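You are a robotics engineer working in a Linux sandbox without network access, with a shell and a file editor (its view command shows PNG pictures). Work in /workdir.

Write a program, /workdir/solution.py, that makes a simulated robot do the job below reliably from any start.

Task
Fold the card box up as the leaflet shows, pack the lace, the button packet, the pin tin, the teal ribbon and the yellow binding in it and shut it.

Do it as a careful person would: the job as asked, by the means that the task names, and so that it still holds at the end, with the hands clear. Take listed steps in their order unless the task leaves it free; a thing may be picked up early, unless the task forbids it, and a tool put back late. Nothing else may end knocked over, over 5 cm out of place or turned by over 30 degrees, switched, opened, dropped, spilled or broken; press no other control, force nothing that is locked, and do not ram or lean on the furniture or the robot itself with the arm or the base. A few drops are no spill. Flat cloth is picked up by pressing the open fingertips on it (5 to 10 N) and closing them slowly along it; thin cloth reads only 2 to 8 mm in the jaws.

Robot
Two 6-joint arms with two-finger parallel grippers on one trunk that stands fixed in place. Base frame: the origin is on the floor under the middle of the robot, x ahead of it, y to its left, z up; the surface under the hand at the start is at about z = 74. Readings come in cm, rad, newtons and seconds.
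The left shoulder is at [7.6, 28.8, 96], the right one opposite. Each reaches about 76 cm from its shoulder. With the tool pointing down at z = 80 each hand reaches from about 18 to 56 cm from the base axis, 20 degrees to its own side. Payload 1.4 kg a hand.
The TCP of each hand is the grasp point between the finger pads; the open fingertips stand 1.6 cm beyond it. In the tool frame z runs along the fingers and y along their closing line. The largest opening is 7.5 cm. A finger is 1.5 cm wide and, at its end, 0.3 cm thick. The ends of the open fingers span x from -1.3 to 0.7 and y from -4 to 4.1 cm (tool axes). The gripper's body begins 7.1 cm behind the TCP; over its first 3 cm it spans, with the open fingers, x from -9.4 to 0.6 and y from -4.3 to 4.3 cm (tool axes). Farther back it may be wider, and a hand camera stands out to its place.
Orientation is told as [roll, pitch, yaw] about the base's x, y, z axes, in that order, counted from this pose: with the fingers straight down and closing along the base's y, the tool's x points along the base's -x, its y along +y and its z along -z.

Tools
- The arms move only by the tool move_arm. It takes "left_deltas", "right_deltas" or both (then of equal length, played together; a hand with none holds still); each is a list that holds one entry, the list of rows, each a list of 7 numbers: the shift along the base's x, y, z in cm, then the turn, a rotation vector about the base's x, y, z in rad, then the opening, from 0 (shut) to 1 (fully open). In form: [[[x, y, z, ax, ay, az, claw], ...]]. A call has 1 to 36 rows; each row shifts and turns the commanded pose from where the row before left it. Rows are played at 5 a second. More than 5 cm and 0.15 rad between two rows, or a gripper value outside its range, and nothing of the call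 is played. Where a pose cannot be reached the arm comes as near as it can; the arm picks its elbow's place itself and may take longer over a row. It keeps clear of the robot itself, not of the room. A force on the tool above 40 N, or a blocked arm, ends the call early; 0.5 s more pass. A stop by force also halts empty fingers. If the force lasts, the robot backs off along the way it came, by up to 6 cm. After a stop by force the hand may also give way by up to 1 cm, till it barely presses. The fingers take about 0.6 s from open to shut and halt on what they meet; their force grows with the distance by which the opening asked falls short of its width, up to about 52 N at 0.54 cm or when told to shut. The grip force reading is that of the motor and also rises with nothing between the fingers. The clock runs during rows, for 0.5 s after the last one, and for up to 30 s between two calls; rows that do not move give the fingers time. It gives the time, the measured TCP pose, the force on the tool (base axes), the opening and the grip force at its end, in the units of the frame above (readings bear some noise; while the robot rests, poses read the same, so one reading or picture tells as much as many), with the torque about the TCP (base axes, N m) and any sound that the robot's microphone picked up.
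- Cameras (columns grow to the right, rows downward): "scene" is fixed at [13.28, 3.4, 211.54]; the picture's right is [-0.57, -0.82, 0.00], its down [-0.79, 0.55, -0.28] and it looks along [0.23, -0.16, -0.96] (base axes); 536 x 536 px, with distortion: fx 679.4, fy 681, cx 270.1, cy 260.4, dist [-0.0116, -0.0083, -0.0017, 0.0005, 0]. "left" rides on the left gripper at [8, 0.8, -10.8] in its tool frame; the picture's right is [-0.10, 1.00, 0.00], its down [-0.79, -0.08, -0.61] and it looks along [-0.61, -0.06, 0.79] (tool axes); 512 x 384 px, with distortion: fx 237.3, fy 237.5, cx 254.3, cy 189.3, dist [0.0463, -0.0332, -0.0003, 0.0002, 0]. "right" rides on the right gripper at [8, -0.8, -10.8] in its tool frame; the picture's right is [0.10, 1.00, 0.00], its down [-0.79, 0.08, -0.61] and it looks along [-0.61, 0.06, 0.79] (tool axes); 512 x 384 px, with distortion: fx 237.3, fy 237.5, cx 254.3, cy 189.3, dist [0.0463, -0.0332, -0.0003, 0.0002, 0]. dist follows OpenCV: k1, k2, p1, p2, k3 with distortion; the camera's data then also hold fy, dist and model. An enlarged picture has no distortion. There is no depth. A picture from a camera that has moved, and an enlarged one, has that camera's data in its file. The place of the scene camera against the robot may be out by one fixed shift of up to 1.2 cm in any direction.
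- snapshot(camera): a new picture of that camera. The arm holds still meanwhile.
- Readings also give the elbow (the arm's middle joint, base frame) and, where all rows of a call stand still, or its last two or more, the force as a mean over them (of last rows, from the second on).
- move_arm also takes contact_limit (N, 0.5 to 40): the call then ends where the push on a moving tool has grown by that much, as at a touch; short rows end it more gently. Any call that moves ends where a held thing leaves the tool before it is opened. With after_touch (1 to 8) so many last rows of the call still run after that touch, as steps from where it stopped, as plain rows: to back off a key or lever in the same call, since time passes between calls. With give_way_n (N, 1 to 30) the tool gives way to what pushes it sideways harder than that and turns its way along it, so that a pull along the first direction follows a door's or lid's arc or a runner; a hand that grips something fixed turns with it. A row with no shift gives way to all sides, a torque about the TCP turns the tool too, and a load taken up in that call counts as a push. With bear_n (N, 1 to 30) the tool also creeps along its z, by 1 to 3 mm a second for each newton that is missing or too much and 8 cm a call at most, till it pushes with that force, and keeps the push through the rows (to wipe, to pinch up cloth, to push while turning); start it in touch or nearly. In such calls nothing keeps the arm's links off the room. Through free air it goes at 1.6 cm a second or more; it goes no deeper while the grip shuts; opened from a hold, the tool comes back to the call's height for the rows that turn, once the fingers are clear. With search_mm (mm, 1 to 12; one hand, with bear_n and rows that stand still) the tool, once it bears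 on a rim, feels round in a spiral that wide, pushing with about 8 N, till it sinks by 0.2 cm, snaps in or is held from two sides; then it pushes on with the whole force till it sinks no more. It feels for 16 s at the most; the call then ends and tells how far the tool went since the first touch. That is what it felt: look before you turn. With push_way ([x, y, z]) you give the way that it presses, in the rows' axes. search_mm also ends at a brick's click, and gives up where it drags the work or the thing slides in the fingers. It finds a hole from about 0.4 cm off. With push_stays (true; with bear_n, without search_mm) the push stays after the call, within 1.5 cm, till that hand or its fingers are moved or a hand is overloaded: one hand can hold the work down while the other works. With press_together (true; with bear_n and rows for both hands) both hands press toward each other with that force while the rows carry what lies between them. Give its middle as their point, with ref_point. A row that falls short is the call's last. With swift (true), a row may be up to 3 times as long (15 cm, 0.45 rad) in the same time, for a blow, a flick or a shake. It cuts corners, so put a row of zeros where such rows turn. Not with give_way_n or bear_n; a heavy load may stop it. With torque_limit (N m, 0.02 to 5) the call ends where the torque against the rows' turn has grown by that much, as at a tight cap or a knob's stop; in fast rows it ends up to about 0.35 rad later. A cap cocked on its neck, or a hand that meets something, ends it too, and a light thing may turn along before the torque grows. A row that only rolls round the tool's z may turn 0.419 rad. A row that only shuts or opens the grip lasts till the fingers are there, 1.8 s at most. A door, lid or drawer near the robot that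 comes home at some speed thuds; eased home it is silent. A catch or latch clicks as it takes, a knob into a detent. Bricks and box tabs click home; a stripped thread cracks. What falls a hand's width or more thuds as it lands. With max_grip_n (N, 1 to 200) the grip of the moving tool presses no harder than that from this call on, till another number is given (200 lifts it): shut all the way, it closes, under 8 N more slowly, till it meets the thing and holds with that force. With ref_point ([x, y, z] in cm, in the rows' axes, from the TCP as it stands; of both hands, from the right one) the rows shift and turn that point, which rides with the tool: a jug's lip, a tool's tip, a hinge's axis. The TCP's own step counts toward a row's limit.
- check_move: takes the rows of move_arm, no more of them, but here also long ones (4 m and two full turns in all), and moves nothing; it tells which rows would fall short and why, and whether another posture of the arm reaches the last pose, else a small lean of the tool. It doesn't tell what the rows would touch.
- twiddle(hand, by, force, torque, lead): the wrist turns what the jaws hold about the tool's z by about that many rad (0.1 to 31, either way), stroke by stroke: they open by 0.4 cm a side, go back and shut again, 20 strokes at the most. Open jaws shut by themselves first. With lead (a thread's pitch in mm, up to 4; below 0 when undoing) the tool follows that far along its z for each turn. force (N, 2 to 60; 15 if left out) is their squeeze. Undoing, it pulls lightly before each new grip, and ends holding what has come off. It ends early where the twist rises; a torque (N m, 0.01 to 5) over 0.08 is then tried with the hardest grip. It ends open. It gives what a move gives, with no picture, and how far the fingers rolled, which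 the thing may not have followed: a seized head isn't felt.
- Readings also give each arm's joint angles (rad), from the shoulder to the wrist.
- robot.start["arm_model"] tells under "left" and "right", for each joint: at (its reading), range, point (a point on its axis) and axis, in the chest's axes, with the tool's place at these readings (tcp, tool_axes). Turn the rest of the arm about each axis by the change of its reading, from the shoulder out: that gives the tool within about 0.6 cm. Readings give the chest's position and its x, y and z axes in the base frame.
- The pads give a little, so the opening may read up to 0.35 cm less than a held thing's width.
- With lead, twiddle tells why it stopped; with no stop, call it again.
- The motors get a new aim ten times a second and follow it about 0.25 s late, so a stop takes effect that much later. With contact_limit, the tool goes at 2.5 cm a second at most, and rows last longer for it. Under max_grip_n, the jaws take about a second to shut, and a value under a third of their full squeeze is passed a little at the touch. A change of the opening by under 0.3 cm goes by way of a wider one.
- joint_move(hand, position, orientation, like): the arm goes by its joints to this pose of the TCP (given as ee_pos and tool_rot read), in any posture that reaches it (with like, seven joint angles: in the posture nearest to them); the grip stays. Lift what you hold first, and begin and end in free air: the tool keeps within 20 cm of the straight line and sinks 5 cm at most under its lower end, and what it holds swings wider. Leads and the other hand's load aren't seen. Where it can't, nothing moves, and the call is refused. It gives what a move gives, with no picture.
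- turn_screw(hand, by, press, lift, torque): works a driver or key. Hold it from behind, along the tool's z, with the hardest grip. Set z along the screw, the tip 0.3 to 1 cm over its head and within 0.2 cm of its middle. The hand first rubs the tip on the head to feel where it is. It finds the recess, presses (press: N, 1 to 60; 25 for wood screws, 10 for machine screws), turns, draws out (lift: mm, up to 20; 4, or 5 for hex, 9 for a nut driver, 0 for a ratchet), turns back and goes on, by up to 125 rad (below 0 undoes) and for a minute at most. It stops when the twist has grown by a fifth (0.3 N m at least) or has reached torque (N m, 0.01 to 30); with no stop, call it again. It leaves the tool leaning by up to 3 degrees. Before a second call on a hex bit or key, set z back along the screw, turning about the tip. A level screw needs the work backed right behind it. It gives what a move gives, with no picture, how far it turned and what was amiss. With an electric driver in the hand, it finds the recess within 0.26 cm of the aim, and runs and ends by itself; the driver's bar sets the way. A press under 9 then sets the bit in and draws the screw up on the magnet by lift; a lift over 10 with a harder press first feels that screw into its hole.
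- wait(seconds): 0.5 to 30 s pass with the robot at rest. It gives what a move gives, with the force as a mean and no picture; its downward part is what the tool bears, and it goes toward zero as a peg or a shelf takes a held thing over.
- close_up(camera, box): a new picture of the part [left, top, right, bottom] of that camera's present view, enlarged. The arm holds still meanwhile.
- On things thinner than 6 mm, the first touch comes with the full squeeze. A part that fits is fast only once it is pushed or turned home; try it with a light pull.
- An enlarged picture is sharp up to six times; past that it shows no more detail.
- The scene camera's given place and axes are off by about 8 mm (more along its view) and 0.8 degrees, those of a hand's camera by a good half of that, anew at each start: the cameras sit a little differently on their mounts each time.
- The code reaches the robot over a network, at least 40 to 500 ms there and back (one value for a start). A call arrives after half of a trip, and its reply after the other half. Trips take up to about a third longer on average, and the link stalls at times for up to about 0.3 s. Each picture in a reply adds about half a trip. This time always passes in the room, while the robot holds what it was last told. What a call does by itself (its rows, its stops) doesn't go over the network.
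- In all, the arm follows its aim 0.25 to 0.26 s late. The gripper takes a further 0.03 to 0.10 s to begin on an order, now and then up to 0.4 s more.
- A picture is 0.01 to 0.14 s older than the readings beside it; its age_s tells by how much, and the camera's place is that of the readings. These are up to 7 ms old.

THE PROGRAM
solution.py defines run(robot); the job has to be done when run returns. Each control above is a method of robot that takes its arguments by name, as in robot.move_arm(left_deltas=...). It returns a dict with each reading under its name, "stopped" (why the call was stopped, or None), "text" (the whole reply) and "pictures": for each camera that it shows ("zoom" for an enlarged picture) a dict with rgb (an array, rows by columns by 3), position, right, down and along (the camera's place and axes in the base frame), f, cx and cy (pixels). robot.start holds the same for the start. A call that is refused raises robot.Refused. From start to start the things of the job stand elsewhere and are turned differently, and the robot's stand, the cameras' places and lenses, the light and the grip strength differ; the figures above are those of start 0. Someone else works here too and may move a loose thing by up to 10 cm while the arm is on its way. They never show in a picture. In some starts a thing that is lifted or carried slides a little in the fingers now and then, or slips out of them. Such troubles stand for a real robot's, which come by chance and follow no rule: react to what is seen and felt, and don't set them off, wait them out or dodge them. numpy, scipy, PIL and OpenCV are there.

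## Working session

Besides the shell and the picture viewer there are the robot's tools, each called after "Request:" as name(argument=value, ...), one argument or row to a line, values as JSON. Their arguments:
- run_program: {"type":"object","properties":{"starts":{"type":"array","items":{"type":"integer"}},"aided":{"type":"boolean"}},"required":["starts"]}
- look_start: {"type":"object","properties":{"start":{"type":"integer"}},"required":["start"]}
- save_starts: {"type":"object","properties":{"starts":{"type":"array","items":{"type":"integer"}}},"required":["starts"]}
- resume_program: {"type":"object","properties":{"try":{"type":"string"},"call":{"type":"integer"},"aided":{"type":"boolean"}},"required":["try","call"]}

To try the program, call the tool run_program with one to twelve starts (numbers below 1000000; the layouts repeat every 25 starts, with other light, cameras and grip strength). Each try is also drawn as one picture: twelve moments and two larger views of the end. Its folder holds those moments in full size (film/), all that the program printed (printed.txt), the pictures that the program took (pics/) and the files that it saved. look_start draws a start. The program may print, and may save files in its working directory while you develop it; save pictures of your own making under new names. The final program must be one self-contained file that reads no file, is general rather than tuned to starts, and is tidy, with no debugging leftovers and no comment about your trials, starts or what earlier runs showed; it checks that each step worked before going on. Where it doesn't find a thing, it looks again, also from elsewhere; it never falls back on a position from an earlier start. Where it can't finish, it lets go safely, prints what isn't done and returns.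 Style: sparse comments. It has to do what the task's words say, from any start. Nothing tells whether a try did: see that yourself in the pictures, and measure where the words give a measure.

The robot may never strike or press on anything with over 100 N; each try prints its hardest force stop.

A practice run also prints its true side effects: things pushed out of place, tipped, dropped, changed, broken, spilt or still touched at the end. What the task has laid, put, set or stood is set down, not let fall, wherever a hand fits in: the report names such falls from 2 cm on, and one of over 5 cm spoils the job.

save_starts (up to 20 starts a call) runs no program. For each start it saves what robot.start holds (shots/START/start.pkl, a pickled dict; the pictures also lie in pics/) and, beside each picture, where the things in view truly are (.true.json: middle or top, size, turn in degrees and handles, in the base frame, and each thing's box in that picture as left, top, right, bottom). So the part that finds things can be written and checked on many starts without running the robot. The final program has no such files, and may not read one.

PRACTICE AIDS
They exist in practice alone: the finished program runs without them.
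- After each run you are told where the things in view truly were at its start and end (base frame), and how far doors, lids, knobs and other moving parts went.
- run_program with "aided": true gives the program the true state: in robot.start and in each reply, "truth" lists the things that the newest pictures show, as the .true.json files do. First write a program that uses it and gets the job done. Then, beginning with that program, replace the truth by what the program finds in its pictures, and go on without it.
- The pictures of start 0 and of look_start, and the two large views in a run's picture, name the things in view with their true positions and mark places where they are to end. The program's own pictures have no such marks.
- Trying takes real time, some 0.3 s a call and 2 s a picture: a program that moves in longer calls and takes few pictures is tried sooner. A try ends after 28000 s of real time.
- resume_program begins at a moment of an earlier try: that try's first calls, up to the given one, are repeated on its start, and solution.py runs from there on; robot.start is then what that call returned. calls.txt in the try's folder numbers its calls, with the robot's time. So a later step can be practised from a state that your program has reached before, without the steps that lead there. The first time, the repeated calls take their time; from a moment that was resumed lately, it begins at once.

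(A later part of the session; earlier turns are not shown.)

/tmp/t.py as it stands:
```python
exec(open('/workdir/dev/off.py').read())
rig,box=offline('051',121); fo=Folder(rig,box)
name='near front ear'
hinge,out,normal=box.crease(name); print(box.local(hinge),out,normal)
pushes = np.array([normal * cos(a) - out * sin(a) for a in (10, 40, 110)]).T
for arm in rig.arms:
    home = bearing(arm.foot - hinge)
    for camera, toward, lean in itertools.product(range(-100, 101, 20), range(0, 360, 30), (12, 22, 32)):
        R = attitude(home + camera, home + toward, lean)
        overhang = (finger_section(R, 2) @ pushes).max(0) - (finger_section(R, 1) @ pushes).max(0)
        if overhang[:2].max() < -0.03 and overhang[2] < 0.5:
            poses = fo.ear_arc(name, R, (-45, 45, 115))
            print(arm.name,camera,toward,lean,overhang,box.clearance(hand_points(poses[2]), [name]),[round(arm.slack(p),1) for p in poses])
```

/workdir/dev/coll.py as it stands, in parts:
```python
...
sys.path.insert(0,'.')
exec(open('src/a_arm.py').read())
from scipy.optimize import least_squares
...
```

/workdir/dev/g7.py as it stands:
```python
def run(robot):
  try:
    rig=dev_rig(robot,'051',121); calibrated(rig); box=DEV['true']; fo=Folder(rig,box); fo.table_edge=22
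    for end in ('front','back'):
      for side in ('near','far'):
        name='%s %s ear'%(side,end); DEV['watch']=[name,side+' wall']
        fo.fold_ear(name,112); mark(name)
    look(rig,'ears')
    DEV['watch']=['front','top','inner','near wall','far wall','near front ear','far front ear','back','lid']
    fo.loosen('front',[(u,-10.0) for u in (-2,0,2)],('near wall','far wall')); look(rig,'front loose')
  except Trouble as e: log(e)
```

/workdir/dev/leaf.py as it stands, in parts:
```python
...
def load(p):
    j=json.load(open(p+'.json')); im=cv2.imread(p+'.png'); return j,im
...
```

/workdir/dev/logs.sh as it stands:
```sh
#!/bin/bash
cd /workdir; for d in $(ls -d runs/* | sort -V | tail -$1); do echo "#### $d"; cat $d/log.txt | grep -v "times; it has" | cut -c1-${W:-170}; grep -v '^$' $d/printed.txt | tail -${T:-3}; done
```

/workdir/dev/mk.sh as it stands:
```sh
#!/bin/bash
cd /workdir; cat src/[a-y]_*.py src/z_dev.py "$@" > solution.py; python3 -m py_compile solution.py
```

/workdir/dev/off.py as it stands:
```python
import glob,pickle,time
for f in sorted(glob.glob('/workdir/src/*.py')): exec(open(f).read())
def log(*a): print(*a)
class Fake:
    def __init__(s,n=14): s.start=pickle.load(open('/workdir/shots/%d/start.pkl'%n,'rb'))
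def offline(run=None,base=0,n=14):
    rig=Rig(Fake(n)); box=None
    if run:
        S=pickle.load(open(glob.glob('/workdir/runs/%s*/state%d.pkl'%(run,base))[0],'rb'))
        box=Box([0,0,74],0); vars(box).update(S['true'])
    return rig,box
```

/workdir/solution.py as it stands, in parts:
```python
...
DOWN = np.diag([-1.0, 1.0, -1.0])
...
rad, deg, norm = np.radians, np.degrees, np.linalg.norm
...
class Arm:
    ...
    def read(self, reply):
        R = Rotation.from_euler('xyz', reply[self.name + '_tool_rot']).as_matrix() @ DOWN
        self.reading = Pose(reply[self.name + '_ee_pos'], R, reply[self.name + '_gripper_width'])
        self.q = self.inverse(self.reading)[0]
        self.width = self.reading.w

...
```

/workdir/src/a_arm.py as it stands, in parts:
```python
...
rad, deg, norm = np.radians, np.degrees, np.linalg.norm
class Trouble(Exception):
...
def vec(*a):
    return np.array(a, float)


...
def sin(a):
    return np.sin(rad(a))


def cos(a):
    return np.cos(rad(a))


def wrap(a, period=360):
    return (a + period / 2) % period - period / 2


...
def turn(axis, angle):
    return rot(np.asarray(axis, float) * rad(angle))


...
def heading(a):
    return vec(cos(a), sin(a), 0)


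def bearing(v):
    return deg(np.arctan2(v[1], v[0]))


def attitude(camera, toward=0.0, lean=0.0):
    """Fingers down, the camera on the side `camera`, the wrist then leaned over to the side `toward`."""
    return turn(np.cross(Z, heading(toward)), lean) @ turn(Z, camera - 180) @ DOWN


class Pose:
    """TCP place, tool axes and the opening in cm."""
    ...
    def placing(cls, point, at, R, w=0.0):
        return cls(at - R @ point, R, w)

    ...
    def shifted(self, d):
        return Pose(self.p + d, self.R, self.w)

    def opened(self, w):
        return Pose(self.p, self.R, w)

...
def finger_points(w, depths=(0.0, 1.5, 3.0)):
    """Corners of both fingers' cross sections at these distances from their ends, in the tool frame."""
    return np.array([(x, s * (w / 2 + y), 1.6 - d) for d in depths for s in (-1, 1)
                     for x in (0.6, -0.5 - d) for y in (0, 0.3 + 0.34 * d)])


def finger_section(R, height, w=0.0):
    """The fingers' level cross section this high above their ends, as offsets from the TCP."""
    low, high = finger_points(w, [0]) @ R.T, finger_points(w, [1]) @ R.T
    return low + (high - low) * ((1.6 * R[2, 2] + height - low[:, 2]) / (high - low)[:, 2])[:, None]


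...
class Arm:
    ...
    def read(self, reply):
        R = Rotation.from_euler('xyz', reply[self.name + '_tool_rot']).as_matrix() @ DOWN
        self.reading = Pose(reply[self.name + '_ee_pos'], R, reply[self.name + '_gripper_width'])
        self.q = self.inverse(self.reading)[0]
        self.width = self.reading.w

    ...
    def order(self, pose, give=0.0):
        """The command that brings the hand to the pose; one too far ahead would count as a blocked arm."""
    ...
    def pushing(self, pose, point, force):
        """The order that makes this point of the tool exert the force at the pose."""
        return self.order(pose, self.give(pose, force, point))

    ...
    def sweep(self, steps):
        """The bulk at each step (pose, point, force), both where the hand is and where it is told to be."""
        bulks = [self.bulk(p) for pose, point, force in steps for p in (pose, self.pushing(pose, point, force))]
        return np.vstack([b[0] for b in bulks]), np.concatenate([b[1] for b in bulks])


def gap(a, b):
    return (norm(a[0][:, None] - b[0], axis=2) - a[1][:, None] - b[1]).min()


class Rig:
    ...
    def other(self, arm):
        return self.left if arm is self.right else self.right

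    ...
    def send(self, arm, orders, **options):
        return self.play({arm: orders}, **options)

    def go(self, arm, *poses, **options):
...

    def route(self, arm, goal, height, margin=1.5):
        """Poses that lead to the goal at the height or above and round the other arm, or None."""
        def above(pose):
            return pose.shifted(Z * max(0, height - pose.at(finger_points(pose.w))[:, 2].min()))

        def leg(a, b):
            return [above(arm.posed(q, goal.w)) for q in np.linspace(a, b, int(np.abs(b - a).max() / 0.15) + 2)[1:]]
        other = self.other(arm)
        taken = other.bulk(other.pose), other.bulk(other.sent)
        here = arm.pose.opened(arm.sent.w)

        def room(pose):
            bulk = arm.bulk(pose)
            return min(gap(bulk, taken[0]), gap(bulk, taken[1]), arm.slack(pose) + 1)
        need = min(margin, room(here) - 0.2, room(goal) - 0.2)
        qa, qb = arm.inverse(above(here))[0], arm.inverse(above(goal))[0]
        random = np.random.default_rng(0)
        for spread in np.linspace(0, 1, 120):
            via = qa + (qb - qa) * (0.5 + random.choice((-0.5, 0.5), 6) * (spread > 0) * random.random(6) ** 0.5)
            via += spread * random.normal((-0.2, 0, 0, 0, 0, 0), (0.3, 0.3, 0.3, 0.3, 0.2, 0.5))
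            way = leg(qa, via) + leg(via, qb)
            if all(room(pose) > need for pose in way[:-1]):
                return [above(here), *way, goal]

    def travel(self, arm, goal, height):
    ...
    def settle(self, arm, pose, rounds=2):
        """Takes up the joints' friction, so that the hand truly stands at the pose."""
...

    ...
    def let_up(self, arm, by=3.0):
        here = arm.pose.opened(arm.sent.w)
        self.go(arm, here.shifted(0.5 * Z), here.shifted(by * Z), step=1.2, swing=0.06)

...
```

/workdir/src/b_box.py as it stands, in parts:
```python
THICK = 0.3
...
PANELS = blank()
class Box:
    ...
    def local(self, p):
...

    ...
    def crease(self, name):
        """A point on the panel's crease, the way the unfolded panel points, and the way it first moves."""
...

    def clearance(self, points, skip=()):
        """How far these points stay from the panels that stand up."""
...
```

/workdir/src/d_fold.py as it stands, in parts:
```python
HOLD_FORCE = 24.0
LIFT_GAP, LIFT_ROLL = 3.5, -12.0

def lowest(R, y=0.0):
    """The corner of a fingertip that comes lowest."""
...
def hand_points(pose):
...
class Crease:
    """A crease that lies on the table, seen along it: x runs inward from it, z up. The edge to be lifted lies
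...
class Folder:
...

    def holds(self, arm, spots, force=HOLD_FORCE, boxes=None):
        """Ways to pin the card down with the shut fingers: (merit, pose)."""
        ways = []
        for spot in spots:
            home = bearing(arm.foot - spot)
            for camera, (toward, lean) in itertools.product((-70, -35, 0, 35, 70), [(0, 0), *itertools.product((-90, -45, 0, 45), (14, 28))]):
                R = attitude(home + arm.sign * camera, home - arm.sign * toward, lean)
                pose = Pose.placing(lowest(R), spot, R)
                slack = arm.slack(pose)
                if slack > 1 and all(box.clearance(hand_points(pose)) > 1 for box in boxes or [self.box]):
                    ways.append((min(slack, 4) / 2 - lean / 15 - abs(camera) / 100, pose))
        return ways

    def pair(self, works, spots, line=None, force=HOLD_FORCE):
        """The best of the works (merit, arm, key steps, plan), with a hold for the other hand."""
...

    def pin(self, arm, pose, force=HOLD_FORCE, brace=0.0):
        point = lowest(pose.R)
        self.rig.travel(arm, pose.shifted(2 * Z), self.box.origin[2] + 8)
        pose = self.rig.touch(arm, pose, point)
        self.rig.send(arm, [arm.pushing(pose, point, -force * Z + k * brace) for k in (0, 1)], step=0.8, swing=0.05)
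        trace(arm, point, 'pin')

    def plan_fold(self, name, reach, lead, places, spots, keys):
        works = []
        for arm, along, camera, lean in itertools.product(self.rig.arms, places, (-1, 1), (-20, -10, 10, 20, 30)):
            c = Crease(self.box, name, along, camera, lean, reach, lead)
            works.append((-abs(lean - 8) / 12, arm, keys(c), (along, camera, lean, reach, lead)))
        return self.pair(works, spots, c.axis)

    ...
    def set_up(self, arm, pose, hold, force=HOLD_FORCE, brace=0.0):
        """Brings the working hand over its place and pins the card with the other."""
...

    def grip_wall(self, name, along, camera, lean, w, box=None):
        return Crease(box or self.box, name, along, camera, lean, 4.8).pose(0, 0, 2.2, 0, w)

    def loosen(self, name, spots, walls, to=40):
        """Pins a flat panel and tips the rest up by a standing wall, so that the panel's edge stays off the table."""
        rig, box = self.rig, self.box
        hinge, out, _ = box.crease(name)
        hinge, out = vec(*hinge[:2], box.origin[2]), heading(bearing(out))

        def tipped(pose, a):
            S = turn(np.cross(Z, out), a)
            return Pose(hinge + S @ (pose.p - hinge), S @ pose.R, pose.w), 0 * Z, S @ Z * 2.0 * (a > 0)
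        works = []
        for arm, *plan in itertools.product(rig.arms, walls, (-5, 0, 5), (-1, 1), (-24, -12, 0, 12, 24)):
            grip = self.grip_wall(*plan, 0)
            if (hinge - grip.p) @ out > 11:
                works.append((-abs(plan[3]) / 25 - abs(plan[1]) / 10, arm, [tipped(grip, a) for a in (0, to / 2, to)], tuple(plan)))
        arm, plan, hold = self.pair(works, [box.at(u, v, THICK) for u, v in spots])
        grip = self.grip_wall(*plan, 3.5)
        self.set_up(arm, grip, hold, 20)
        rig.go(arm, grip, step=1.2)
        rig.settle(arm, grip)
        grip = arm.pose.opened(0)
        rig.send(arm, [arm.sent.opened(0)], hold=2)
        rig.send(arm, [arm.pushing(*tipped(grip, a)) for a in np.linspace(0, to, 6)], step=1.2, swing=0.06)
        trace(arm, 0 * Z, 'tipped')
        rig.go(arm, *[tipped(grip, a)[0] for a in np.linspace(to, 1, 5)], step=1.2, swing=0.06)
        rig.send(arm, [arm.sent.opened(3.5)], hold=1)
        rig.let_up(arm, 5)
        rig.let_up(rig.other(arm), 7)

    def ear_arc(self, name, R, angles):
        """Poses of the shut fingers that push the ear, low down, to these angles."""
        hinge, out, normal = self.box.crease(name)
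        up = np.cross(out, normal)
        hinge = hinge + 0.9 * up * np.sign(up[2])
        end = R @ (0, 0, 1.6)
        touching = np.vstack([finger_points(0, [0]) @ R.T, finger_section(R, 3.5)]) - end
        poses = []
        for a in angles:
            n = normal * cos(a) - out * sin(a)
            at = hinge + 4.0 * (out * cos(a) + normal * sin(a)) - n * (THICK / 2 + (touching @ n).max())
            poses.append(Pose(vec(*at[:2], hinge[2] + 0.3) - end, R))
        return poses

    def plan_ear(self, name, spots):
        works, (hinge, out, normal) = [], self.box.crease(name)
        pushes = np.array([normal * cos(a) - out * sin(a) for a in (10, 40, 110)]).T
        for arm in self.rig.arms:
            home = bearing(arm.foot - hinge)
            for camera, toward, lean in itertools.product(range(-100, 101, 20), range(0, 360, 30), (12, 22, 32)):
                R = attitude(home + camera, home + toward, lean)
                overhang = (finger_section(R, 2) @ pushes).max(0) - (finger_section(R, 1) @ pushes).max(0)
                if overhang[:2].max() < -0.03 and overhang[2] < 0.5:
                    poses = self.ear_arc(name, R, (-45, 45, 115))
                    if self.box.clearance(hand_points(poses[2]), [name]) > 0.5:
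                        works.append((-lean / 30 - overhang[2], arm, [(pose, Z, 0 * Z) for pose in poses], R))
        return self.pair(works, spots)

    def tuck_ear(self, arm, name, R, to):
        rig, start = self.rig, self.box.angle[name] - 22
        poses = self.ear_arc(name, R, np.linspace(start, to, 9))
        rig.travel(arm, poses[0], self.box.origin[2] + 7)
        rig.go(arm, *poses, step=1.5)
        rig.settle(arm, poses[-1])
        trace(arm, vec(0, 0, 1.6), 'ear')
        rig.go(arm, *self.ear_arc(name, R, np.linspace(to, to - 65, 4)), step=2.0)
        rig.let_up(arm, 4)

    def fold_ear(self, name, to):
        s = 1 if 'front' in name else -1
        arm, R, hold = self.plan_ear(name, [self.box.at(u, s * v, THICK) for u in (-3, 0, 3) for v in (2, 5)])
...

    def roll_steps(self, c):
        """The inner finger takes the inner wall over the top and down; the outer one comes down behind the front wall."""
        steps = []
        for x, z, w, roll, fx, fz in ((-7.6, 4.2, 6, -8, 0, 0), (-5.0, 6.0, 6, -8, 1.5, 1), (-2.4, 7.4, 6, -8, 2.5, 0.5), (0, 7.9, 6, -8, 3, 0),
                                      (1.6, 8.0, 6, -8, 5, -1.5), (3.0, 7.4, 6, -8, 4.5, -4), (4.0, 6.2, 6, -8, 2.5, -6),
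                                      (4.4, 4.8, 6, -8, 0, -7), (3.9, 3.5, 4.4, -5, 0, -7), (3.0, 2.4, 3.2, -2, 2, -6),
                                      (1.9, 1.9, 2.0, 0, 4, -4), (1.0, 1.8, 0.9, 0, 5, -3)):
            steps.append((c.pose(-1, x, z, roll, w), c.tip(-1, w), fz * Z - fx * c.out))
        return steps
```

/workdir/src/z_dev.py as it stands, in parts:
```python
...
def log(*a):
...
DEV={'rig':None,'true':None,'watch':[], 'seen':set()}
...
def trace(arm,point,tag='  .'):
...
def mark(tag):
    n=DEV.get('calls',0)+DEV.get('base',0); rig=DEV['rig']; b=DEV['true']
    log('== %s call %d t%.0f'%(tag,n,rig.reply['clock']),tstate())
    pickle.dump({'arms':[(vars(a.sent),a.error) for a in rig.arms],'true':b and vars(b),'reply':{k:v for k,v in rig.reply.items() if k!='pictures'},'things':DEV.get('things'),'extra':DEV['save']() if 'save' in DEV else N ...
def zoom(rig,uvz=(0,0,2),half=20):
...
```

```bash
cd /workdir; sed -i 's/overhang\[:2\].max() < -0.03 and overhang\[2\] < 0.5/overhang[:2].max() < 0.15 and overhang[2] < 0.7 and arm is rig.right/' /tmp/t.py; python3 /tmp/t.py | sed 's/np.float64//g' | head -50
```

```text
[-9.16 -7.83  0.35] [ 0.03 -1.    0.  ] [1.   0.03 0.04]
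right -100 0 32 [-0.01 -0.22 -0.11] 0.16805613678027367 [(-1.3), (4.8), (6.5)]
right -100 330 22 [0.1  0.05 0.16] 0.7871117330432017 [(2.5), (7.6), (9.0)]
right -100 330 32 [-0.07 -0.09  0.26] 0.3412898340162929 [(0.5), (4.4), (7.0)]
right -80 330 32 [ 0.13 -0.06  0.31] 0.8360292717453627 [(-0.8), (5.3), (7.2)]
right 80 30 32 [-0.    0.07  0.6 ] 1.205794975632027 [(1.7), (6.2), (8.8)]
right 100 30 22 [ 0.07 -0.    0.66] 0.491692540586863 [(1.9), (4.2), (5.0)]
right 100 30 32 [-0.05 -0.17  0.58] 0.5380561263663707 [(0.7), (3.3), (4.5)]
```

```bash
cd /workdir; python3 - <<'E'
s=open('src/d_fold.py').read()
a=s.index('    def ear_arc'); b=s.index('    def roll_steps')
new='''    def ear_arc(self, name, R, angles):
        """Poses of the open hand in which the outer finger pushes the ear, low down, to these angles."""
        hinge, out, normal = self.box.crease(name)
        outer = finger_points(EAR_GAP, [0])[:, 1] * (R[:, 1] @ normal) < 0
        end = R @ (0, -np.sign(R[:, 1] @ normal) * EAR_GAP / 2, 1.6)
        touching = np.vstack([(finger_points(EAR_GAP, [0]) @ R.T)[outer], finger_section(R, 3.5, EAR_GAP)[outer]]) - end
        poses = []
        for a in angles:
            n = normal * cos(a) - out * sin(a)
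            at = hinge + 3.8 * (out * cos(a) + normal * sin(a)) - n * (THICK / 2 + (touching @ n).max())
            poses.append(Pose(vec(*at[:2], self.box.origin[2] + 1.2) - end, R, EAR_GAP))
        return poses

    def plan_ear(self, name, spots):
        works, (hinge, out, normal) = [], self.box.crease(name)
        for arm, toe, lean, away in itertools.product(self.rig.arms, (-25, -12, 0, 12, 25), (6, 14, 22), (-40, 10, 60)):
            R = attitude(bearing(-out * cos(toe) - normal * sin(toe)), bearing(out * sin(away) - normal * cos(away)), lean)
            overhang = max(0, sin(toe - 10)) - np.tan(rad(lean)) * cos(away - 10)
            if overhang < -0.05:
                works.append((-abs(toe) / 30 - lean / 30, arm, [(pose, Z, 0 * Z) for pose in self.ear_arc(name, R, (-45, 45, 115))], R))
        return self.pair(works, spots)

    def tuck_ear(self, arm, name, R, to):
        rig, start = self.rig, self.box.angle[name] - 22
        poses = self.ear_arc(name, R, np.linspace(start, to, 9))
        rig.travel(arm, poses[0], self.box.origin[2] + 7)
        rig.go(arm, *poses, step=1.5)
        rig.settle(arm, poses[-1])
        trace(arm, vec(0, 0, 1.6), 'ear')
        rig.go(arm, *self.ear_arc(name, R, np.linspace(to, to - 65, 4)), step=2.0)
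        rig.let_up(arm, 4)

    def fold_ear(self, name, to):
        s = 1 if 'front' in name else -1
        arm, R, hold = self.plan_ear(name, [self.box.at(u, s * v, THICK) for u in (-4, 0, 4) for v in (2, 5)])
        self.set_up(arm, self.ear_arc(name, R, [self.box.angle[name] - 22])[0], hold, 15)
        self.tuck_ear(arm, name, R, to)
        self.rig.let_up(self.rig.other(arm), 7)

'''
s=s[:a]+new+s[b:]
s=s.replace("LIFT_GAP, LIFT_ROLL = 3.5, -12.0","LIFT_GAP, LIFT_ROLL, EAR_GAP = 3.5, -12.0, 5.0")
open('src/d_fold.py','w').write(s)
E
cat > /tmp/t.py <<'E'
exec(open('/workdir/dev/off.py').read())
rig,box=offline('051',121); fo=Folder(rig,box)
for x,y in ((39,-7.5),(36,-10),(43,-10)):
  box.origin[:2]=x,y
  for name in ('near front ear','far front ear','near back ear','far back ear'):
    s = 1 if 'front' in name else -1; t=time.time()
    try:
        arm,R,hold=fo.plan_ear(name,[box.at(u, s * v, THICK) for u in (-4, 0, 4) for v in (2, 5)]); print(name,R[:,0],R[:,2],time.time()-t)
    except Trouble as e: print(name,e)
E
python3 /tmp/t.py
```

```text
pair right  hold [0.  5.  1.9] [ 0.  0. -1.] room 5.1 merit 6.6
near front ear [-0.25  0.95  0.18] [ 0.11  0.21 -0.97] 1.9248454570770264
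pair right  hold [-4.37  4.81  1.86] [ 0.24 -0.02 -0.97] room 4.6 merit 6.2
far front ear [-0.02  0.98  0.21] [-0.13  0.21 -0.97] 1.5669655799865723
near back ear the hands cannot both reach the box
pair left  hold [-4.  -5.   1.9] [ 0.  0. -1.] room 4.0 merit 5.5
far back ear [-0.39 -0.92  0.1 ] [-0.05 -0.09 -0.99] 0.8719382286071777
pair right  hold [0.  5.  1.9] [ 0.  0. -1.] room 4.9 merit 6.7
near front ear [-0.25  0.95  0.18] [ 0.11  0.21 -0.97] 1.89259934425354
pair right  hold [-4.38  4.84  1.86] [ 0.24 -0.04 -0.97] room 4.2 merit 6.5
far front ear [-0.03  1.    0.02] [-0.1   0.01 -0.99] 1.7763526439666748
near back ear the hands cannot both reach the box
pair left  hold [-4.  -5.   1.9] [ 0.  0. -1.] room 4.1 merit 6.3
far back ear [-0.39 -0.92  0.1 ] [-0.05 -0.09 -0.99] 0.9204511642456055
pair right  hold [-4.   5.   1.9] [ 0.  0. -1.] room 4.1 merit 6.4
near front ear [-0.06  0.94  0.32] [ 0.18  0.33 -0.93] 1.1288228034973145
pair right  hold [-0.5   5.17  1.91] [ 0.01 -0.24 -0.97] room 4.0 merit 5.3
far front ear [-0.03  1.    0.09] [-0.06  0.09 -0.99] 0.6368019580841064
near back ear the hands cannot both reach the box
far back ear the hands cannot both reach the box
```

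```bash
cd /workdir; python3 - <<'E'
s=open('src/d_fold.py').read()
a=s.index('    def ear_arc'); b=s.index('    def fold_ear')
new='''    def ear_arc(self, name, R, angles):
        """Poses in which the shut fingers push the ear to these angles, with their ends where those come first."""
        hinge, out, normal = self.box.crease(name)
        end, poses = R @ (0, 0, 1.6), []
        touching = np.vstack([finger_points(0, [0]) @ R.T, finger_section(R, 3.4)]) - end
        for a in angles:
            n = normal * cos(a) - out * sin(a)
            weights = np.exp(touching @ n / 0.15)
            at = hinge + 3.8 * (out * cos(a) + normal * sin(a)) - n * THICK / 2 - weights @ touching / weights.sum()
            poses.append(Pose(vec(*at[:2], self.box.origin[2] + 1.2) - end, R))
        return poses

    def plan_ear(self, name, spots):
        works, (hinge, out, normal) = [], self.box.crease(name)
        pushes = np.array([normal * cos(a) - out * sin(a) for a in (15, 35, 110)]).T
        for arm in self.rig.arms:
            home = bearing(arm.foot - hinge)
            for camera, toward, lean in itertools.product(range(-112, 113, 14), range(0, 360, 20), (8, 16, 24, 32)):
                R = attitude(home + camera, home + toward, lean)
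                overhang = (finger_section(R, 2) @ pushes).max(0) - (finger_section(R, 1) @ pushes).max(0)
                if overhang[:2].max() < 0.1 and overhang[2] < 1:
                    poses = self.ear_arc(name, R, (self.box.angle[name] - 22, 45, 115))
                    if self.box.clearance(hand_points(poses[2]), [name]) > 0.2:
                        works.append((-lean / 30 - overhang[2] - 15 * max(-0.05, overhang[:2].max()), arm, [(pose, Z, 0 * Z) for pose in poses], R))
        return self.pair(works, spots)

    def tuck_ear(self, arm, name, R, to):
        rig, start = self.rig, self.box.angle[name] - 22
        poses = self.ear_arc(name, R, np.linspace(start, to, 9))
        rig.travel(arm, poses[0], self.box.origin[2] + 7)
        rig.go(arm, *poses, step=1.5)
        rig.settle(arm, poses[-1])
        trace(arm, vec(0, 0, 1.6), 'ear')
        rig.go(arm, *self.ear_arc(name, R, np.linspace(to, to - 65, 4)), step=2.0)
        rig.let_up(arm, 4)

'''
s=s[:a]+new+s[b:]
s=s.replace("LIFT_GAP, LIFT_ROLL, EAR_GAP = 3.5, -12.0, 5.0","LIFT_GAP, LIFT_ROLL = 3.5, -12.0")
open('src/d_fold.py','w').write(s)
E
sed -i 's/print(name,R\[:,0\],R\[:,2\],time.time()-t)/hinge,out,normal=box.crease(name); pushes=np.array([normal * cos(a) - out * sin(a) for a in (15, 35, 110)]).T; print(name,R[:,0],R[:,2],(finger_section(R, 2) @ pushes).max(0) - (finger_section(R, 1) @ pushes).max(0),"%.1f"%(time.time()-t))/' /tmp/t.py; python3 /tmp/t.py
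```

```text
pair right  hold [0.  5.  1.9] [ 0.  0. -1.] room 4.3 merit 6.5
near front ear [-0.36  0.93 -0.11] [ 0.52  0.1  -0.85] [-0.11 -0.16  0.12] 2.4
pair right  hold [-4.   5.   1.9] [ 0.  0. -1.] room 5.2 merit 6.3
far front ear [-0.91  0.3   0.28] [-0.09  0.52 -0.85] [-0.12 -0.26 -0.2 ] 2.0
near back ear the hands cannot both reach the box
pair left  hold [-4.  -5.   1.9] [ 0.  0. -1.] room 5.1 merit 6.5
far back ear [-0.81 -0.48  0.34] [-0.05 -0.53 -0.85] [-0.04 -0.31 -0.2 ] 1.3
pair right  hold [0.  5.  1.9] [ 0.  0. -1.] room 6.2 merit 6.2
near front ear [-0.41  0.88  0.25] [ 0.35  0.4  -0.85] [ 0.02 -0.2  -0.28] 1.7
pair right  hold [-4.   5.   1.9] [ 0.  0. -1.] room 4.6 merit 7.5
far front ear [-0.9   0.33  0.28] [-0.07  0.53 -0.85] [-0.08 -0.26 -0.2 ] 2.1
near back ear the hands cannot both reach the box
pair left  hold [-4.  -5.   1.9] [ 0.  0. -1.] room 5.8 merit 7.1
far back ear [-0.84 -0.41  0.34] [-0.09 -0.52 -0.85] [-0.12 -0.32 -0.18] 1.9
pair right  hold [-3.61  4.98  1.95] [-0.01 -0.24 -0.97] room 4.4 merit 7.0
near front ear [-0.27  0.96  0.06] [ 0.37  0.16 -0.91] [-0.05 -0.07  0.04] 2.0
pair right  hold [-0.5   5.17  1.91] [ 0.01 -0.24 -0.97] room 4.7 merit 4.6
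far front ear [-0.72  0.58  0.37] [-0.17  0.37 -0.91] [-0.03 -0.28 -0.02] 1.0
near back ear the hands cannot both reach the box
far back ear the hands cannot both reach the box
```

```bash
cd /workdir; python3 - <<'E'
s=open('src/d_fold.py').read()
def between(a,b,new):
    global s
    i=s.index(a); j=s.index(b); s=s[:i]+new+s[j:]
between('    def holds(','    def pin(','''    def pins(self, spots, force=HOLD_FORCE):
        """Ways for an arm to pin the card down with its shut fingers: merit and step."""
        def ways(arm):
            for spot in spots:
                home = bearing(arm.foot - spot)
                for camera, (toward, lean) in itertools.product((-70, -35, 0, 35, 70), [(0, 0), *itertools.product((-90, -45, 0, 45), (14, 28))]):
                    R = attitude(home + arm.sign * camera, home - arm.sign * toward, lean)
                    pose = Pose.placing(lowest(R), spot, R)
                    if arm.slack(pose) > 1 and self.box.clearance(hand_points(pose)) > 1:
                        yield -lean / 15 - abs(camera) / 100, (pose, lowest(R), -force * Z)
        return ways

    def grips(self, wall, places, roll=0.0):
        """Ways for an arm to take a standing wall between its fingers: merit and step."""
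        def ways(arm):
            for v, camera, lean in itertools.product(places, (-1, 1), (-24, -12, 0, 12, 24)):
                c = Crease(self.box, wall, 0, camera, lean, 4.8)
                c.point = c.point + self.box.R @ (0, v, 0)
                pose = c.pose(0, 2.4 * sin(roll), 2.4, roll, 3.5)
                if arm.slack(pose) > 1:
                    yield -abs(lean) / 25, (pose, 0 * Z, 0 * Z)
        return ways

    def pair(self, works, helps, line=None):
        """The best of the works (merit, arm, key steps, plan), with one of the ways for the other hand to help."""
        best, holds, rated = None, {}, []
        for merit, arm, steps, plan in works:
            slack = min(arm.slack(step[0]) for step in steps)
            if slack > 0.8:
                rated.append((merit + min(4, slack) / 2, arm, steps, plan))
        for merit, arm, steps, plan in sorted(rated, key=lambda w: -w[0])[:30]:
            holder = self.rig.other(arm)
            if holder not in holds:
                holds[holder] = [(m + min(holder.slack(step[0]), 4) / 2, step[0], holder.sweep([step])) for m, step in helps(holder)]
            swept = arm.sweep(steps)
            for m, pose, bulk in holds[holder]:
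                room = gap(swept, bulk)
                off = 0 if line is None else abs((pose.p - steps[0][0].p) @ line)
                total = merit + m + min(room, 4) - off * off / 6
                if room > 1 and (best is None or total > best[0]):
                    best = total, arm, plan, pose, room
        if best is None:
            raise Trouble('the hands cannot both reach the box')
        log('pair', best[1].name, best[2] if isinstance(best[2], tuple) else '', 'hold', self.box.local(best[3].p), best[3].R[:, 2], 'room %.1f merit %.1f' % (best[4], best[0]))
        return best[1:4]

    def take(self, arm, grip):
        self.rig.travel(arm, grip.shifted(4 * Z), self.box.origin[2] + 7)
        self.rig.go(arm, grip, step=1.5)
        self.rig.settle(arm, grip, 1)
        self.rig.send(arm, [arm.sent.opened(0)], hold=1)
        trace(arm, 0 * Z, 'took')
        arm.holding = True

    def release(self, arm):
        self.rig.send(arm, [arm.order(arm.pose.opened(3.5))], snap=True, hold=1)
        self.rig.let_up(arm, 5)

''')
s=s.replace("return self.pair(works, spots, c.axis)","return self.pair(works, self.pins(spots), c.axis)")
s=s.replace("        trace(arm, point, 'pin')\n","        trace(arm, point, 'pin')\n        arm.holding = True\n")
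between('    def grip_wall','    def ear_arc','''    def loosen(self, name, spots, walls, to=40):
        """Pins a flat panel and tips the rest up by a standing wall, so that the panel's edge stays off the table."""
        rig, box = self.rig, self.box
        hinge, out, _ = box.crease(name)
        hinge, out = vec(*hinge[:2], box.origin[2]), heading(bearing(out))

        def tipped(pose, a):
            S = turn(np.cross(Z, out), a)
            return Pose(hinge + S @ (pose.p - hinge), S @ pose.R, 0), 0 * Z, S @ Z * 2.0 * (a > 0)
        works = [(merit, arm, [tipped(grip, a) for a in (0, to / 2, to)], grip) for arm, wall in itertools.product(rig.arms, walls)
                 for merit, (grip, _, _) in self.grips(wall, (-5, 0, 5))(arm) if (hinge - grip.p) @ out > 11]
        arm, grip, hold = self.pair(works, self.pins([box.at(u, v, THICK) for u, v in spots], 20))
        self.set_up(arm, grip, hold, 20)
        self.take(arm, grip)
        grip = arm.pose
        rig.send(arm, [arm.pushing(*tipped(grip, a)) for a in np.linspace(0, to, 6)], step=2, swing=0.08)
        trace(arm, 0 * Z, 'tipped')
        rig.go(arm, *[tipped(grip, a)[0] for a in np.linspace(to, 1, 5)], step=2, swing=0.08)
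        self.release(arm)
        rig.let_up(rig.other(arm), 7)

''')
between('    def plan_ear','    def roll_steps','''    def fold_ear(self, name, to=112):
        """One hand holds the side wall, leaning out a little so that the ear swings clear; the other pushes the ear in."""
        rig, box = self.rig, self.box
        works, (hinge, out, normal), start = [], box.crease(name), box.angle[name] - 22
        pushes = np.array([normal * cos(a) - out * sin(a) for a in (0, 40, 75, 110)]).T
        for arm in rig.arms:
            home = bearing(arm.foot - hinge)
            for camera, (toward, lean) in itertools.product(range(-100, 101, 25), [(0, 0), *itertools.product(range(0, 360, 45), (10, 20))]):
                R = attitude(home + camera, home + toward, lean)
                overhang = ((finger_section(R, 2) @ pushes).max(0) - (finger_section(R, 1) @ pushes).max(0)).max()
                if overhang < 0.8:
                    works.append((-lean / 30 - 4 * overhang, arm, [(pose, Z, 0 * Z) for pose in self.ear_arc(name, R, (start, 45, to))], R))
        behind = 1 if 'front' in name else -1
        arm, R, grip = self.pair(works, self.grips(PANELS[name][0], (2 * behind, 5 * behind), -8))
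        poses = self.ear_arc(name, R, np.linspace(start, to, 9))
        rig.travel(arm, poses[0].shifted(5 * Z), box.origin[2] + 7)
        self.take(rig.other(arm), grip)
        rig.go(arm, *poses, step=1.8)
        rig.settle(arm, poses[-1], 1)
        trace(arm, vec(0, 0, 1.6), 'ear')
        back = self.ear_arc(name, R, np.linspace(to, to - 65, 4))
        rig.go(arm, *back, back[-1].shifted(5 * Z), step=2.0)
        self.release(rig.other(arm))

''')
s=s.replace("finger_section(R, 3.4)]) - end","finger_section(R, 2.4)]) - end").replace("self.box.origin[2] + 1.2) - end, R))","self.box.origin[2] + 2.2) - end, R))").replace("to these angles, with their ends where those come first.","to these angles.")
open('src/d_fold.py','w').write(s)
s=open('src/a_arm.py').read()
s=s.replace("""        here = arm.pose.opened(arm.sent.w)
        self.go(arm, here.shifted(0.5 * Z)""","""        here, arm.holding = arm.pose.opened(arm.sent.w), False
        self.go(arm, here.shifted(0.5 * Z)""").replace("here.shifted(by * Z), step=1.2, swing=0.06)","here.shifted(by * Z), step=2.0, swing=0.08)")
open('src/a_arm.py','w').write(s)
E
dev/mk.sh dev/g7.py
```

```text
(no output)
```

Request:
resume_program(
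  try="051_start14",
  call=121,
  aided=true,
)

```text
start 14: the program ran to its end; ended at 243 s after 1 calls; force stops 0; side effects: none; picture: runs/055_start14/film.png
truly, at the start (base frame, cm): card box middle [40.1, -4.6, 74.1], turned 10.0 degrees; lace middle [35.9, 34.5, 74.9], turned 166.0 degrees; card box inside top [40.1, -4.4, 74.3], turned 10.0 degrees; button packet middle [62.3, 33.9, 74.9], turned -16.0 degrees; pin tin middle [60.5, -25.9, 74.9], turned -12.0 degrees; teal ribbon middle [42.0, -30.7, 74.9], turned 151.0 degrees; yellow binding middle [49.5, -43.3, 74.9], turned 73.0 degrees; card box left back ear middle [26.9, 3.7, 74.1], turned to 0.0 degrees (shut 90.0, open 0.0); card box left lid wing middle [26.0, 14.1, 74.1], turned to 0.0 degrees (shut 90.0, open 0.0); card box back wall middle [38.2, 5.8, 74.1], turned to -0.0 degrees (shut 90.0, open 0.0); card box left side middle [28.7, -6.6, 74.1], turned to 0.0 degrees (shut 90.0, open 0.0); card box lid middle [36.4, 15.7, 74.1], turned to 0.0 degrees (shut 90.0, open 0.0); card box left front ear middle [30.6, -17.2, 74.1], turned to -0.0 degrees (shut 90.0, open 0.0); card box front wall middle [42.0, -15.0, 74.1], turned to -0.0 degrees (shut 90.0, open 0.0); card box wall top middle [42.5, -17.7, 74.1], turned to -0.0 degrees (shut 90.0, open 0.0); card box lid flap middle [34.7, 25.2, 74.1], turned to 0.0 degrees (shut 90.0, open 0.0)
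truly, at the end (base frame, cm): card box middle [39.1, -7.5, 74.2], turned 2.0 degrees; lace middle [35.9, 34.5, 74.9], turned 166.0 degrees; card box inside top [39.1, -7.3, 74.3], turned 2.0 degrees; button packet middle [62.3, 33.9, 74.9], turned -16.0 degrees; pin tin middle [60.5, -25.9, 74.9], turned -12.0 degrees; teal ribbon middle [42.0, -30.7, 74.9], turned 151.0 degrees; yellow binding middle [49.5, -43.3, 74.9], turned 73.0 degrees; card box left front ear middle [28.7, -18.2, 76.5], turned to -31.8 degrees (shut 90.0, open 0.0); card box lid flap middle [37.8, 22.7, 74.2], turned to 0.1 degrees (shut 90.0, open 0.0); card box inner wall middle [39.7, -23.5, 74.2], turned to -0.0 degrees (shut 90.0, open 0.0); card box wall top middle [39.6, -20.8, 74.2], turned to -0.0 degrees (shut 90.0, open 0.0); card box left lid wing middle [27.7, 13.0, 74.2], turned to 1.4 degrees (shut 90.0, open 0.0); card box front wall middle [39.5, -18.1, 74.2], turned to 0.1 degrees (shut 90.0, open 0.0); card box lid middle [38.2, 13.1, 74.1], turned to 0.0 degrees (shut 90.0, open 0.0); card box left side middle [29.8, -7.9, 76.6], turned to 87.9 degrees (shut 90.0, open 0.0); card box right front ear middle [49.7, -17.7, 76.5], turned to -17.8 degrees (shut 90.0, open 0.0)
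truly, parts that move: card box left back ear turns from 90 (shut) to 0 (open) degrees: 0 at the start, 0 to 0 on the way, 0 at the end; card box left lid wing turns from 90 (shut) to 0 (open) degrees: 0 at the start, 0 to 1.4 on the way, 1.4 at the end; card box back wall turns from 90 (shut) to 0 (open) degrees: -0 at the start, -0 to -0 on the way, -0 at the end; card box left side turns from 90 (shut) to 0 (open) degrees: 0 at the start, 0 to 87.9 on the way, 87.9 at the end; card box lid turns from 90 (shut) to 0 (open) degrees: 0 at the start, 0 to 0 on the way, 0 at the end; card box left front ear turns from 90 (shut) to 0 (open) degrees: -0 at the start, -31.8 to -0 on the way, -31.8 at the end; card box front wall turns from 90 (shut) to 0 (open) degrees: -0 at the start, -0 to 0.1 on the way, 0.1 at the end; card box wall top turns from 90 (shut) to 0 (open) degrees: -0 at the start, -0 to -0 on the way, -0 at the end
```

```bash
cd /workdir; W=200 dev/logs.sh 1
```

```text
#### runs/055_start14
the hands cannot both reach the box
```

```bash
cd /workdir; cat > dev/dry.py <<'E'
import glob,pickle,time,sys,os
src=open('/workdir/solution.py').read(); os.makedirs('/tmp/dry',exist_ok=True); os.chdir('/tmp/dry')
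exec(src)
def log(*a):
    if not (a and str(a[0]) in ('  .','pin','took','touch','slide','up','down','press')): print(*a)
DEV['dry']=True
class Fake:
    class Refused(Exception): pass
    def __init__(s,n=14):
        s.start=pickle.load(open('/workdir/shots/%d/start.pkl'%n,'rb')); s.clock=0; s.calls=0
    def reply(s):
        r={'stopped':None,'text':'','clock':s.clock,'pictures':s.start['pictures']}; s.calls+=1
        for a in DEV['rig'].arms:
            r[a.name+'_ee_pos']=a.sent.p; r[a.name+'_tool_rot']=Rotation.from_matrix(a.sent.R@DOWN.T).as_euler('xyz'); r[a.name+'_gripper_width']=a.sent.w
        return r
    def move_arm(s,**k):
        rows=[v[0] for n,v in k.items() if n.endswith('deltas')]; s.clock+=len(rows[0])*.2+.8
        for r in sum(rows,[]): assert norm(r[:3])<=5 and norm(r[3:6])<=.15,r
        return s.reply()
    def snapshot(s,**k): return s.reply()
    def close_up(s,**k): return s.reply()
    def wait(s,**k): return s.reply()
t=time.time(); f=Fake(); run(f); print('cpu %.0f sim %.0f calls %d'%(time.time()-t,f.clock,f.calls))
E
cat >> src/z_dev.py <<'E'
def expect(angles):
    if DEV.get('dry'): DEV['true'].angle.update(angles)
E
sed -i "s/fo.fold_ear(name,112); mark(name)/fo.fold_ear(name,112); expect({name:59}); mark(name)/" dev/g7.py; dev/mk.sh dev/g7.py; python3 dev/dry.py
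cat > /tmp/t.py <<'E'
exec(open('/workdir/dev/off.py').read())
rig,box=offline('051',121); fo=Folder(rig,box)
for arm in rig.arms:
  for wall in ('near wall','far wall'):
    print(arm.name,wall,[(box.local(s[0].p).round(1).tolist(),s[0].R[:,0].round(1).tolist()) for m,s in fo.grips(wall,(-5,5),-8)(arm)])
E
python3 /tmp/t.py
```

```text
NOTE ['']
the hands cannot both reach the box
cpu 0 sim 0 calls 1
left near wall [([-9.7, -5.0, 4.1], [-0.0, 1.0, -0.0]), ([-9.7, -5.2, 4.2], [0.1, 1.0, -0.2]), ([-9.7, -4.9, 4.2], [0.1, 0.9, -0.4]), ([-9.7, 4.9, 4.2], [-0.2, 0.9, 0.4]), ([-9.7, 5.2, 4.2], [-0.2, 1.0, 0.2]), ([-9.7, 5.0, 4.1], [-0.0, 1.0, -0.0]), ([-9.7, 4.8, 4.2], [0.1, 1.0, -0.2]), ([-9.7, 5.1, 4.2], [0.1, 0.9, -0.4])]
left far wall [([9.7, 5.1, 4.2], [-0.2, 0.9, -0.4])]
right near wall [([-9.7, -4.9, 4.2], [-0.1, -0.9, 0.4]), ([-9.7, -5.2, 4.2], [-0.1, -1.0, 0.2]), ([-9.7, -5.0, 4.1], [0.0, -1.0, -0.0]), ([-9.7, -4.8, 4.2], [0.2, -1.0, -0.2]), ([-9.7, -5.1, 4.2], [0.2, -0.9, -0.4]), ([-9.7, -5.1, 4.2], [-0.2, 0.9, 0.4]), ([-9.7, -4.8, 4.2], [-0.2, 1.0, 0.2]), ([-9.7, 5.1, 4.2], [-0.1, -0.9, 0.4]), ([-9.7, 4.8, 4.2], [-0.1, -1.0, 0.2]), ([-9.7, 5.0, 4.1], [0.0, -1.0, -0.0]), ([-9.7, 5.2, 4.2], [0.2, -1.0, -0.2]), ([-9.7, 4.9, 4.2], [0.2, -0.9, -0.4])]
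right far wall [([9.7, -5.1, 4.2], [0.1, 0.9, 0.4]), ([9.7, -4.8, 4.2], [0.1, 1.0, 0.2]), ([9.7, -5.0, 4.1], [-0.0, 1.0, 0.0]), ([9.7, -5.2, 4.2], [-0.2, 1.0, -0.2]), ([9.7, -4.9, 4.2], [-0.2, 0.9, -0.4]), ([9.7, -5.2, 4.2], [0.2, -1.0, 0.2]), ([9.7, -5.0, 4.1], [0.0, -1.0, 0.0]), ([9.7, -4.8, 4.2], [-0.1, -1.0, -0.2]), ([9.7, -5.1, 4.2], [-0.1, -0.9, -0.4]), ([9.7, 4.9, 4.2], [-0.1, -0.9, -0.4])]
```

```bash
cd /workdir; python3 - <<'E'
s=open('src/d_fold.py').read()
def between(a,b,new):
    global s
    i=s.index(a); j=s.index(b); s=s[:i]+new+s[j:]
between('    def ear_arc','    def roll_steps','''    def ear_pose(self, name, a, arm, skew, lean):
        """A finger's straight edge, low behind the ear at the angle a, and how far its upper part stands before its end.
        Pushed high up, the ear would lean the wall in and dig into the card below."""
        hinge, out, normal = self.box.crease(name)
        n, home, w = normal * cos(a) - out * sin(a), bearing(arm.foot - hinge), 5.0 * (skew != 0)
        middle = wrap(bearing(normal - out) + skew - home)
        R = attitude(home + np.clip(middle + wrap(bearing(n) - bearing(normal - out)), -108, 108), bearing(-n), lean)
        side = np.sign(skew)
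        pusher = finger_points(1, [0])[:, 1] * side >= 0
        end, rise = R @ (0, side * w / 2, 1.6), np.interp(a, [45, 80], [0, 1.4])
        low, high = (finger_points(w, [0]) @ R.T)[pusher] - end, finger_section(R, 3.4 - rise, w)[pusher] - end
        touching = np.vstack([low, high])
        weights = np.exp(touching @ n / 0.15)
        at = hinge + 3.8 * (out * cos(a) + normal * sin(a)) - n * THICK / 2 - weights @ touching / weights.sum()
        return Pose(vec(*at[:2], self.box.origin[2] + 1.2 + rise) - end, R, w), (high @ n).max() - (low @ n).max()

    def fold_ear(self, name, to=112):
        rig, box, works = self.rig, self.box, []
        start = box.angle[name] - 20
        for plan in itertools.product(rig.arms, (0, -75, 75), (5, 12, 20)):
            poses, overhangs = zip(*[self.ear_pose(name, a, *plan) for a in (start, 15, 35, 75, to)])
            if max(overhangs[1:3]) < 0.1 and max(overhangs) < 2.5:
                works.append((-plan[2] / 20 - max(overhangs) / 2 - 5 * max(-0.2, *overhangs[1:3]), plan[0], [(p, Z, 0 * Z) for p in poses], plan))
        behind = 1 if 'front' in name else -1
        arm, plan, hold = self.pair(works, self.pins([box.at(u, behind * v, THICK) for u in (-4, 0, 4) for v in (2, 5)], 15))
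        poses = [self.ear_pose(name, a, *plan)[0] for a in np.linspace(start, to, 10)]
        self.set_up(arm, poses[0], hold, 15)
        rig.go(arm, *poses, step=1.8)
        rig.settle(arm, poses[-1], 1)
        trace(arm, vec(0, 0, 1.6), 'ear')
        back = [self.ear_pose(name, a, *plan)[0] for a in np.linspace(to, to - 60, 4)]
        rig.go(arm, *back, back[-1].shifted(5 * Z), step=2.0)
        rig.let_up(rig.other(arm), 7)

''')
s=s.replace("best[2] if isinstance(best[2], tuple) else ''","[x for x in best[2] if not isinstance(x, Arm)] if isinstance(best[2], tuple) else ''")
open('src/d_fold.py','w').write(s)
E
cat > /tmp/t.py <<'E'
exec(open('/workdir/dev/off.py').read())
rig,box=offline('051',121); fo=Folder(rig,box)
for name in ('near front ear','far front ear','near back ear','far back ear'):
  for plan in itertools.product(rig.arms, (0, -75, 75), (12,)):
    P=[fo.ear_pose(name,a,*plan) for a in (-45,15,35,75,112)]
    n=box.crease(name)[2]
    print(name,plan[0].name,plan[1:],vec(*[p[1] for p in P]),vec(*[plan[0].slack(p[0]) for p in P]),'pusher ahead %.1f'%(np.sign(plan[1])*P[1][0].R[:,1]@n))
E
python3 /tmp/t.py; dev/mk.sh dev/g7.py; python3 dev/dry.py
```

```text
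near front ear left (0, 12) [ 0.27 -0.58 -0.6  -0.42 -0.42] [ 1.61 -1.03 -4.36 -8.68 -8.92] pusher ahead 0.0
near front ear left (-75, 12) [-0.7  -0.43 -0.08  0.17  0.13] [ 1.83 -3.09 -4.97 -6.43 -7.7 ] pusher ahead -0.1
near front ear left (75, 12) [0.38 0.4  0.39 0.19 0.13] [  0.25  -4.91  -7.85 -10.51  -8.64] pusher ahead 1.0
near front ear right (0, 12) [ 2.25  0.51  0.4  -0.11 -0.42] [ 2.28  8.84 10.28 10.55 13.31] pusher ahead 0.0
near front ear right (-75, 12) [0.38 0.4  0.4  0.81 1.12] [4.52 4.55 3.01 0.55 1.57] pusher ahead 0.9
near front ear right (75, 12) [2.05 0.43 0.39 0.19 0.13] [ 1.56  6.82  8.99 10.32 12.86] pusher ahead 1.0
far front ear left (0, 12) [-0.53 -0.46 -0.5  -0.4  -0.45] [-12.37 -19.17 -19.37 -16.51 -10.71] pusher ahead 0.0
far front ear left (-75, 12) [ 0.45  0.5   0.47  0.2  -0.  ] [-16.17 -20.73 -19.8  -14.48  -9.9 ] pusher ahead 1.0
far front ear left (75, 12) [-0.23  0.5   0.47  0.2   0.11] [-13.9  -16.71 -17.84 -17.18 -13.43] pusher ahead 0.9
far front ear right (0, 12) [-0.53 -0.46 -0.5  -0.4  -0.21] [-2.52  0.98  3.97 11.25  6.02] pusher ahead 0.0
far front ear right (-75, 12) [ 0.45  0.5   0.35 -0.19 -0.5 ] [-3.75  2.97  5.03  7.86  6.28] pusher ahead 1.0
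far front ear right (75, 12) [0.45 0.5  0.47 0.2  0.11] [-1.11 -0.99  1.87  7.52 13.38] pusher ahead 0.9
near back ear left (0, 12) [-0.61  0.03  0.28  0.38  1.07] [2.15 3.94 4.53 2.27 2.02] pusher ahead 0.0
near back ear left (-75, 12) [2.26 1.23 0.45 0.19 0.13] [ 0.95  3.91  6.23  9.66 11.67] pusher ahead 0.8
near back ear left (75, 12) [0.38 0.4  0.39 0.29 0.84] [3.82 4.05 4.31 1.99 1.66] pusher ahead 0.9
near back ear right (0, 12) [ 0.4  -0.43 -0.6  -0.42 -0.42] [0.73 3.89 5.77 5.74 4.16] pusher ahead 0.0
near back ear right (-75, 12) [0.38 0.4  0.39 0.19 0.13] [-0.37  6.75  7.36  3.29  3.55] pusher ahead 1.0
near back ear right (75, 12) [-0.71 -0.59 -0.33  0.11  0.13] [1.65 4.81 6.34 6.6  6.12] pusher ahead -0.4
far back ear left (0, 12) [-0.53 -0.46 -0.5  -0.35 -0.03] [-8.53 -2.11  1.5   6.43  4.77] pusher ahead 0.0
far back ear left (-75, 12) [0.45 0.5  0.47 0.2  0.11] [-7.3  -4.26 -1.57  4.74  9.8 ] pusher ahead 0.9
far back ear left (75, 12) [ 0.45  0.39  0.14 -0.41 -0.54] [-8.69 -0.99  1.31  5.82  5.11] pusher ahead 0.9
far back ear right (0, 12) [-0.53 -0.46 -0.5  -0.4  -0.45] [-4.89 -9.46 -8.86 -4.68  1.78] pusher ahead 0.0
far back ear right (-75, 12) [0.01 0.5  0.47 0.2  0.11] [-5.47 -7.67 -8.14 -6.15 -1.51] pusher ahead 0.9
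far back ear right (75, 12) [ 0.45  0.5   0.47  0.18 -0.11] [ -8.32 -10.24  -8.5   -2.72   1.53] pusher ahead 1.0
NOTE ['']
the hands cannot both reach the box
cpu 0 sim 0 calls 1
```

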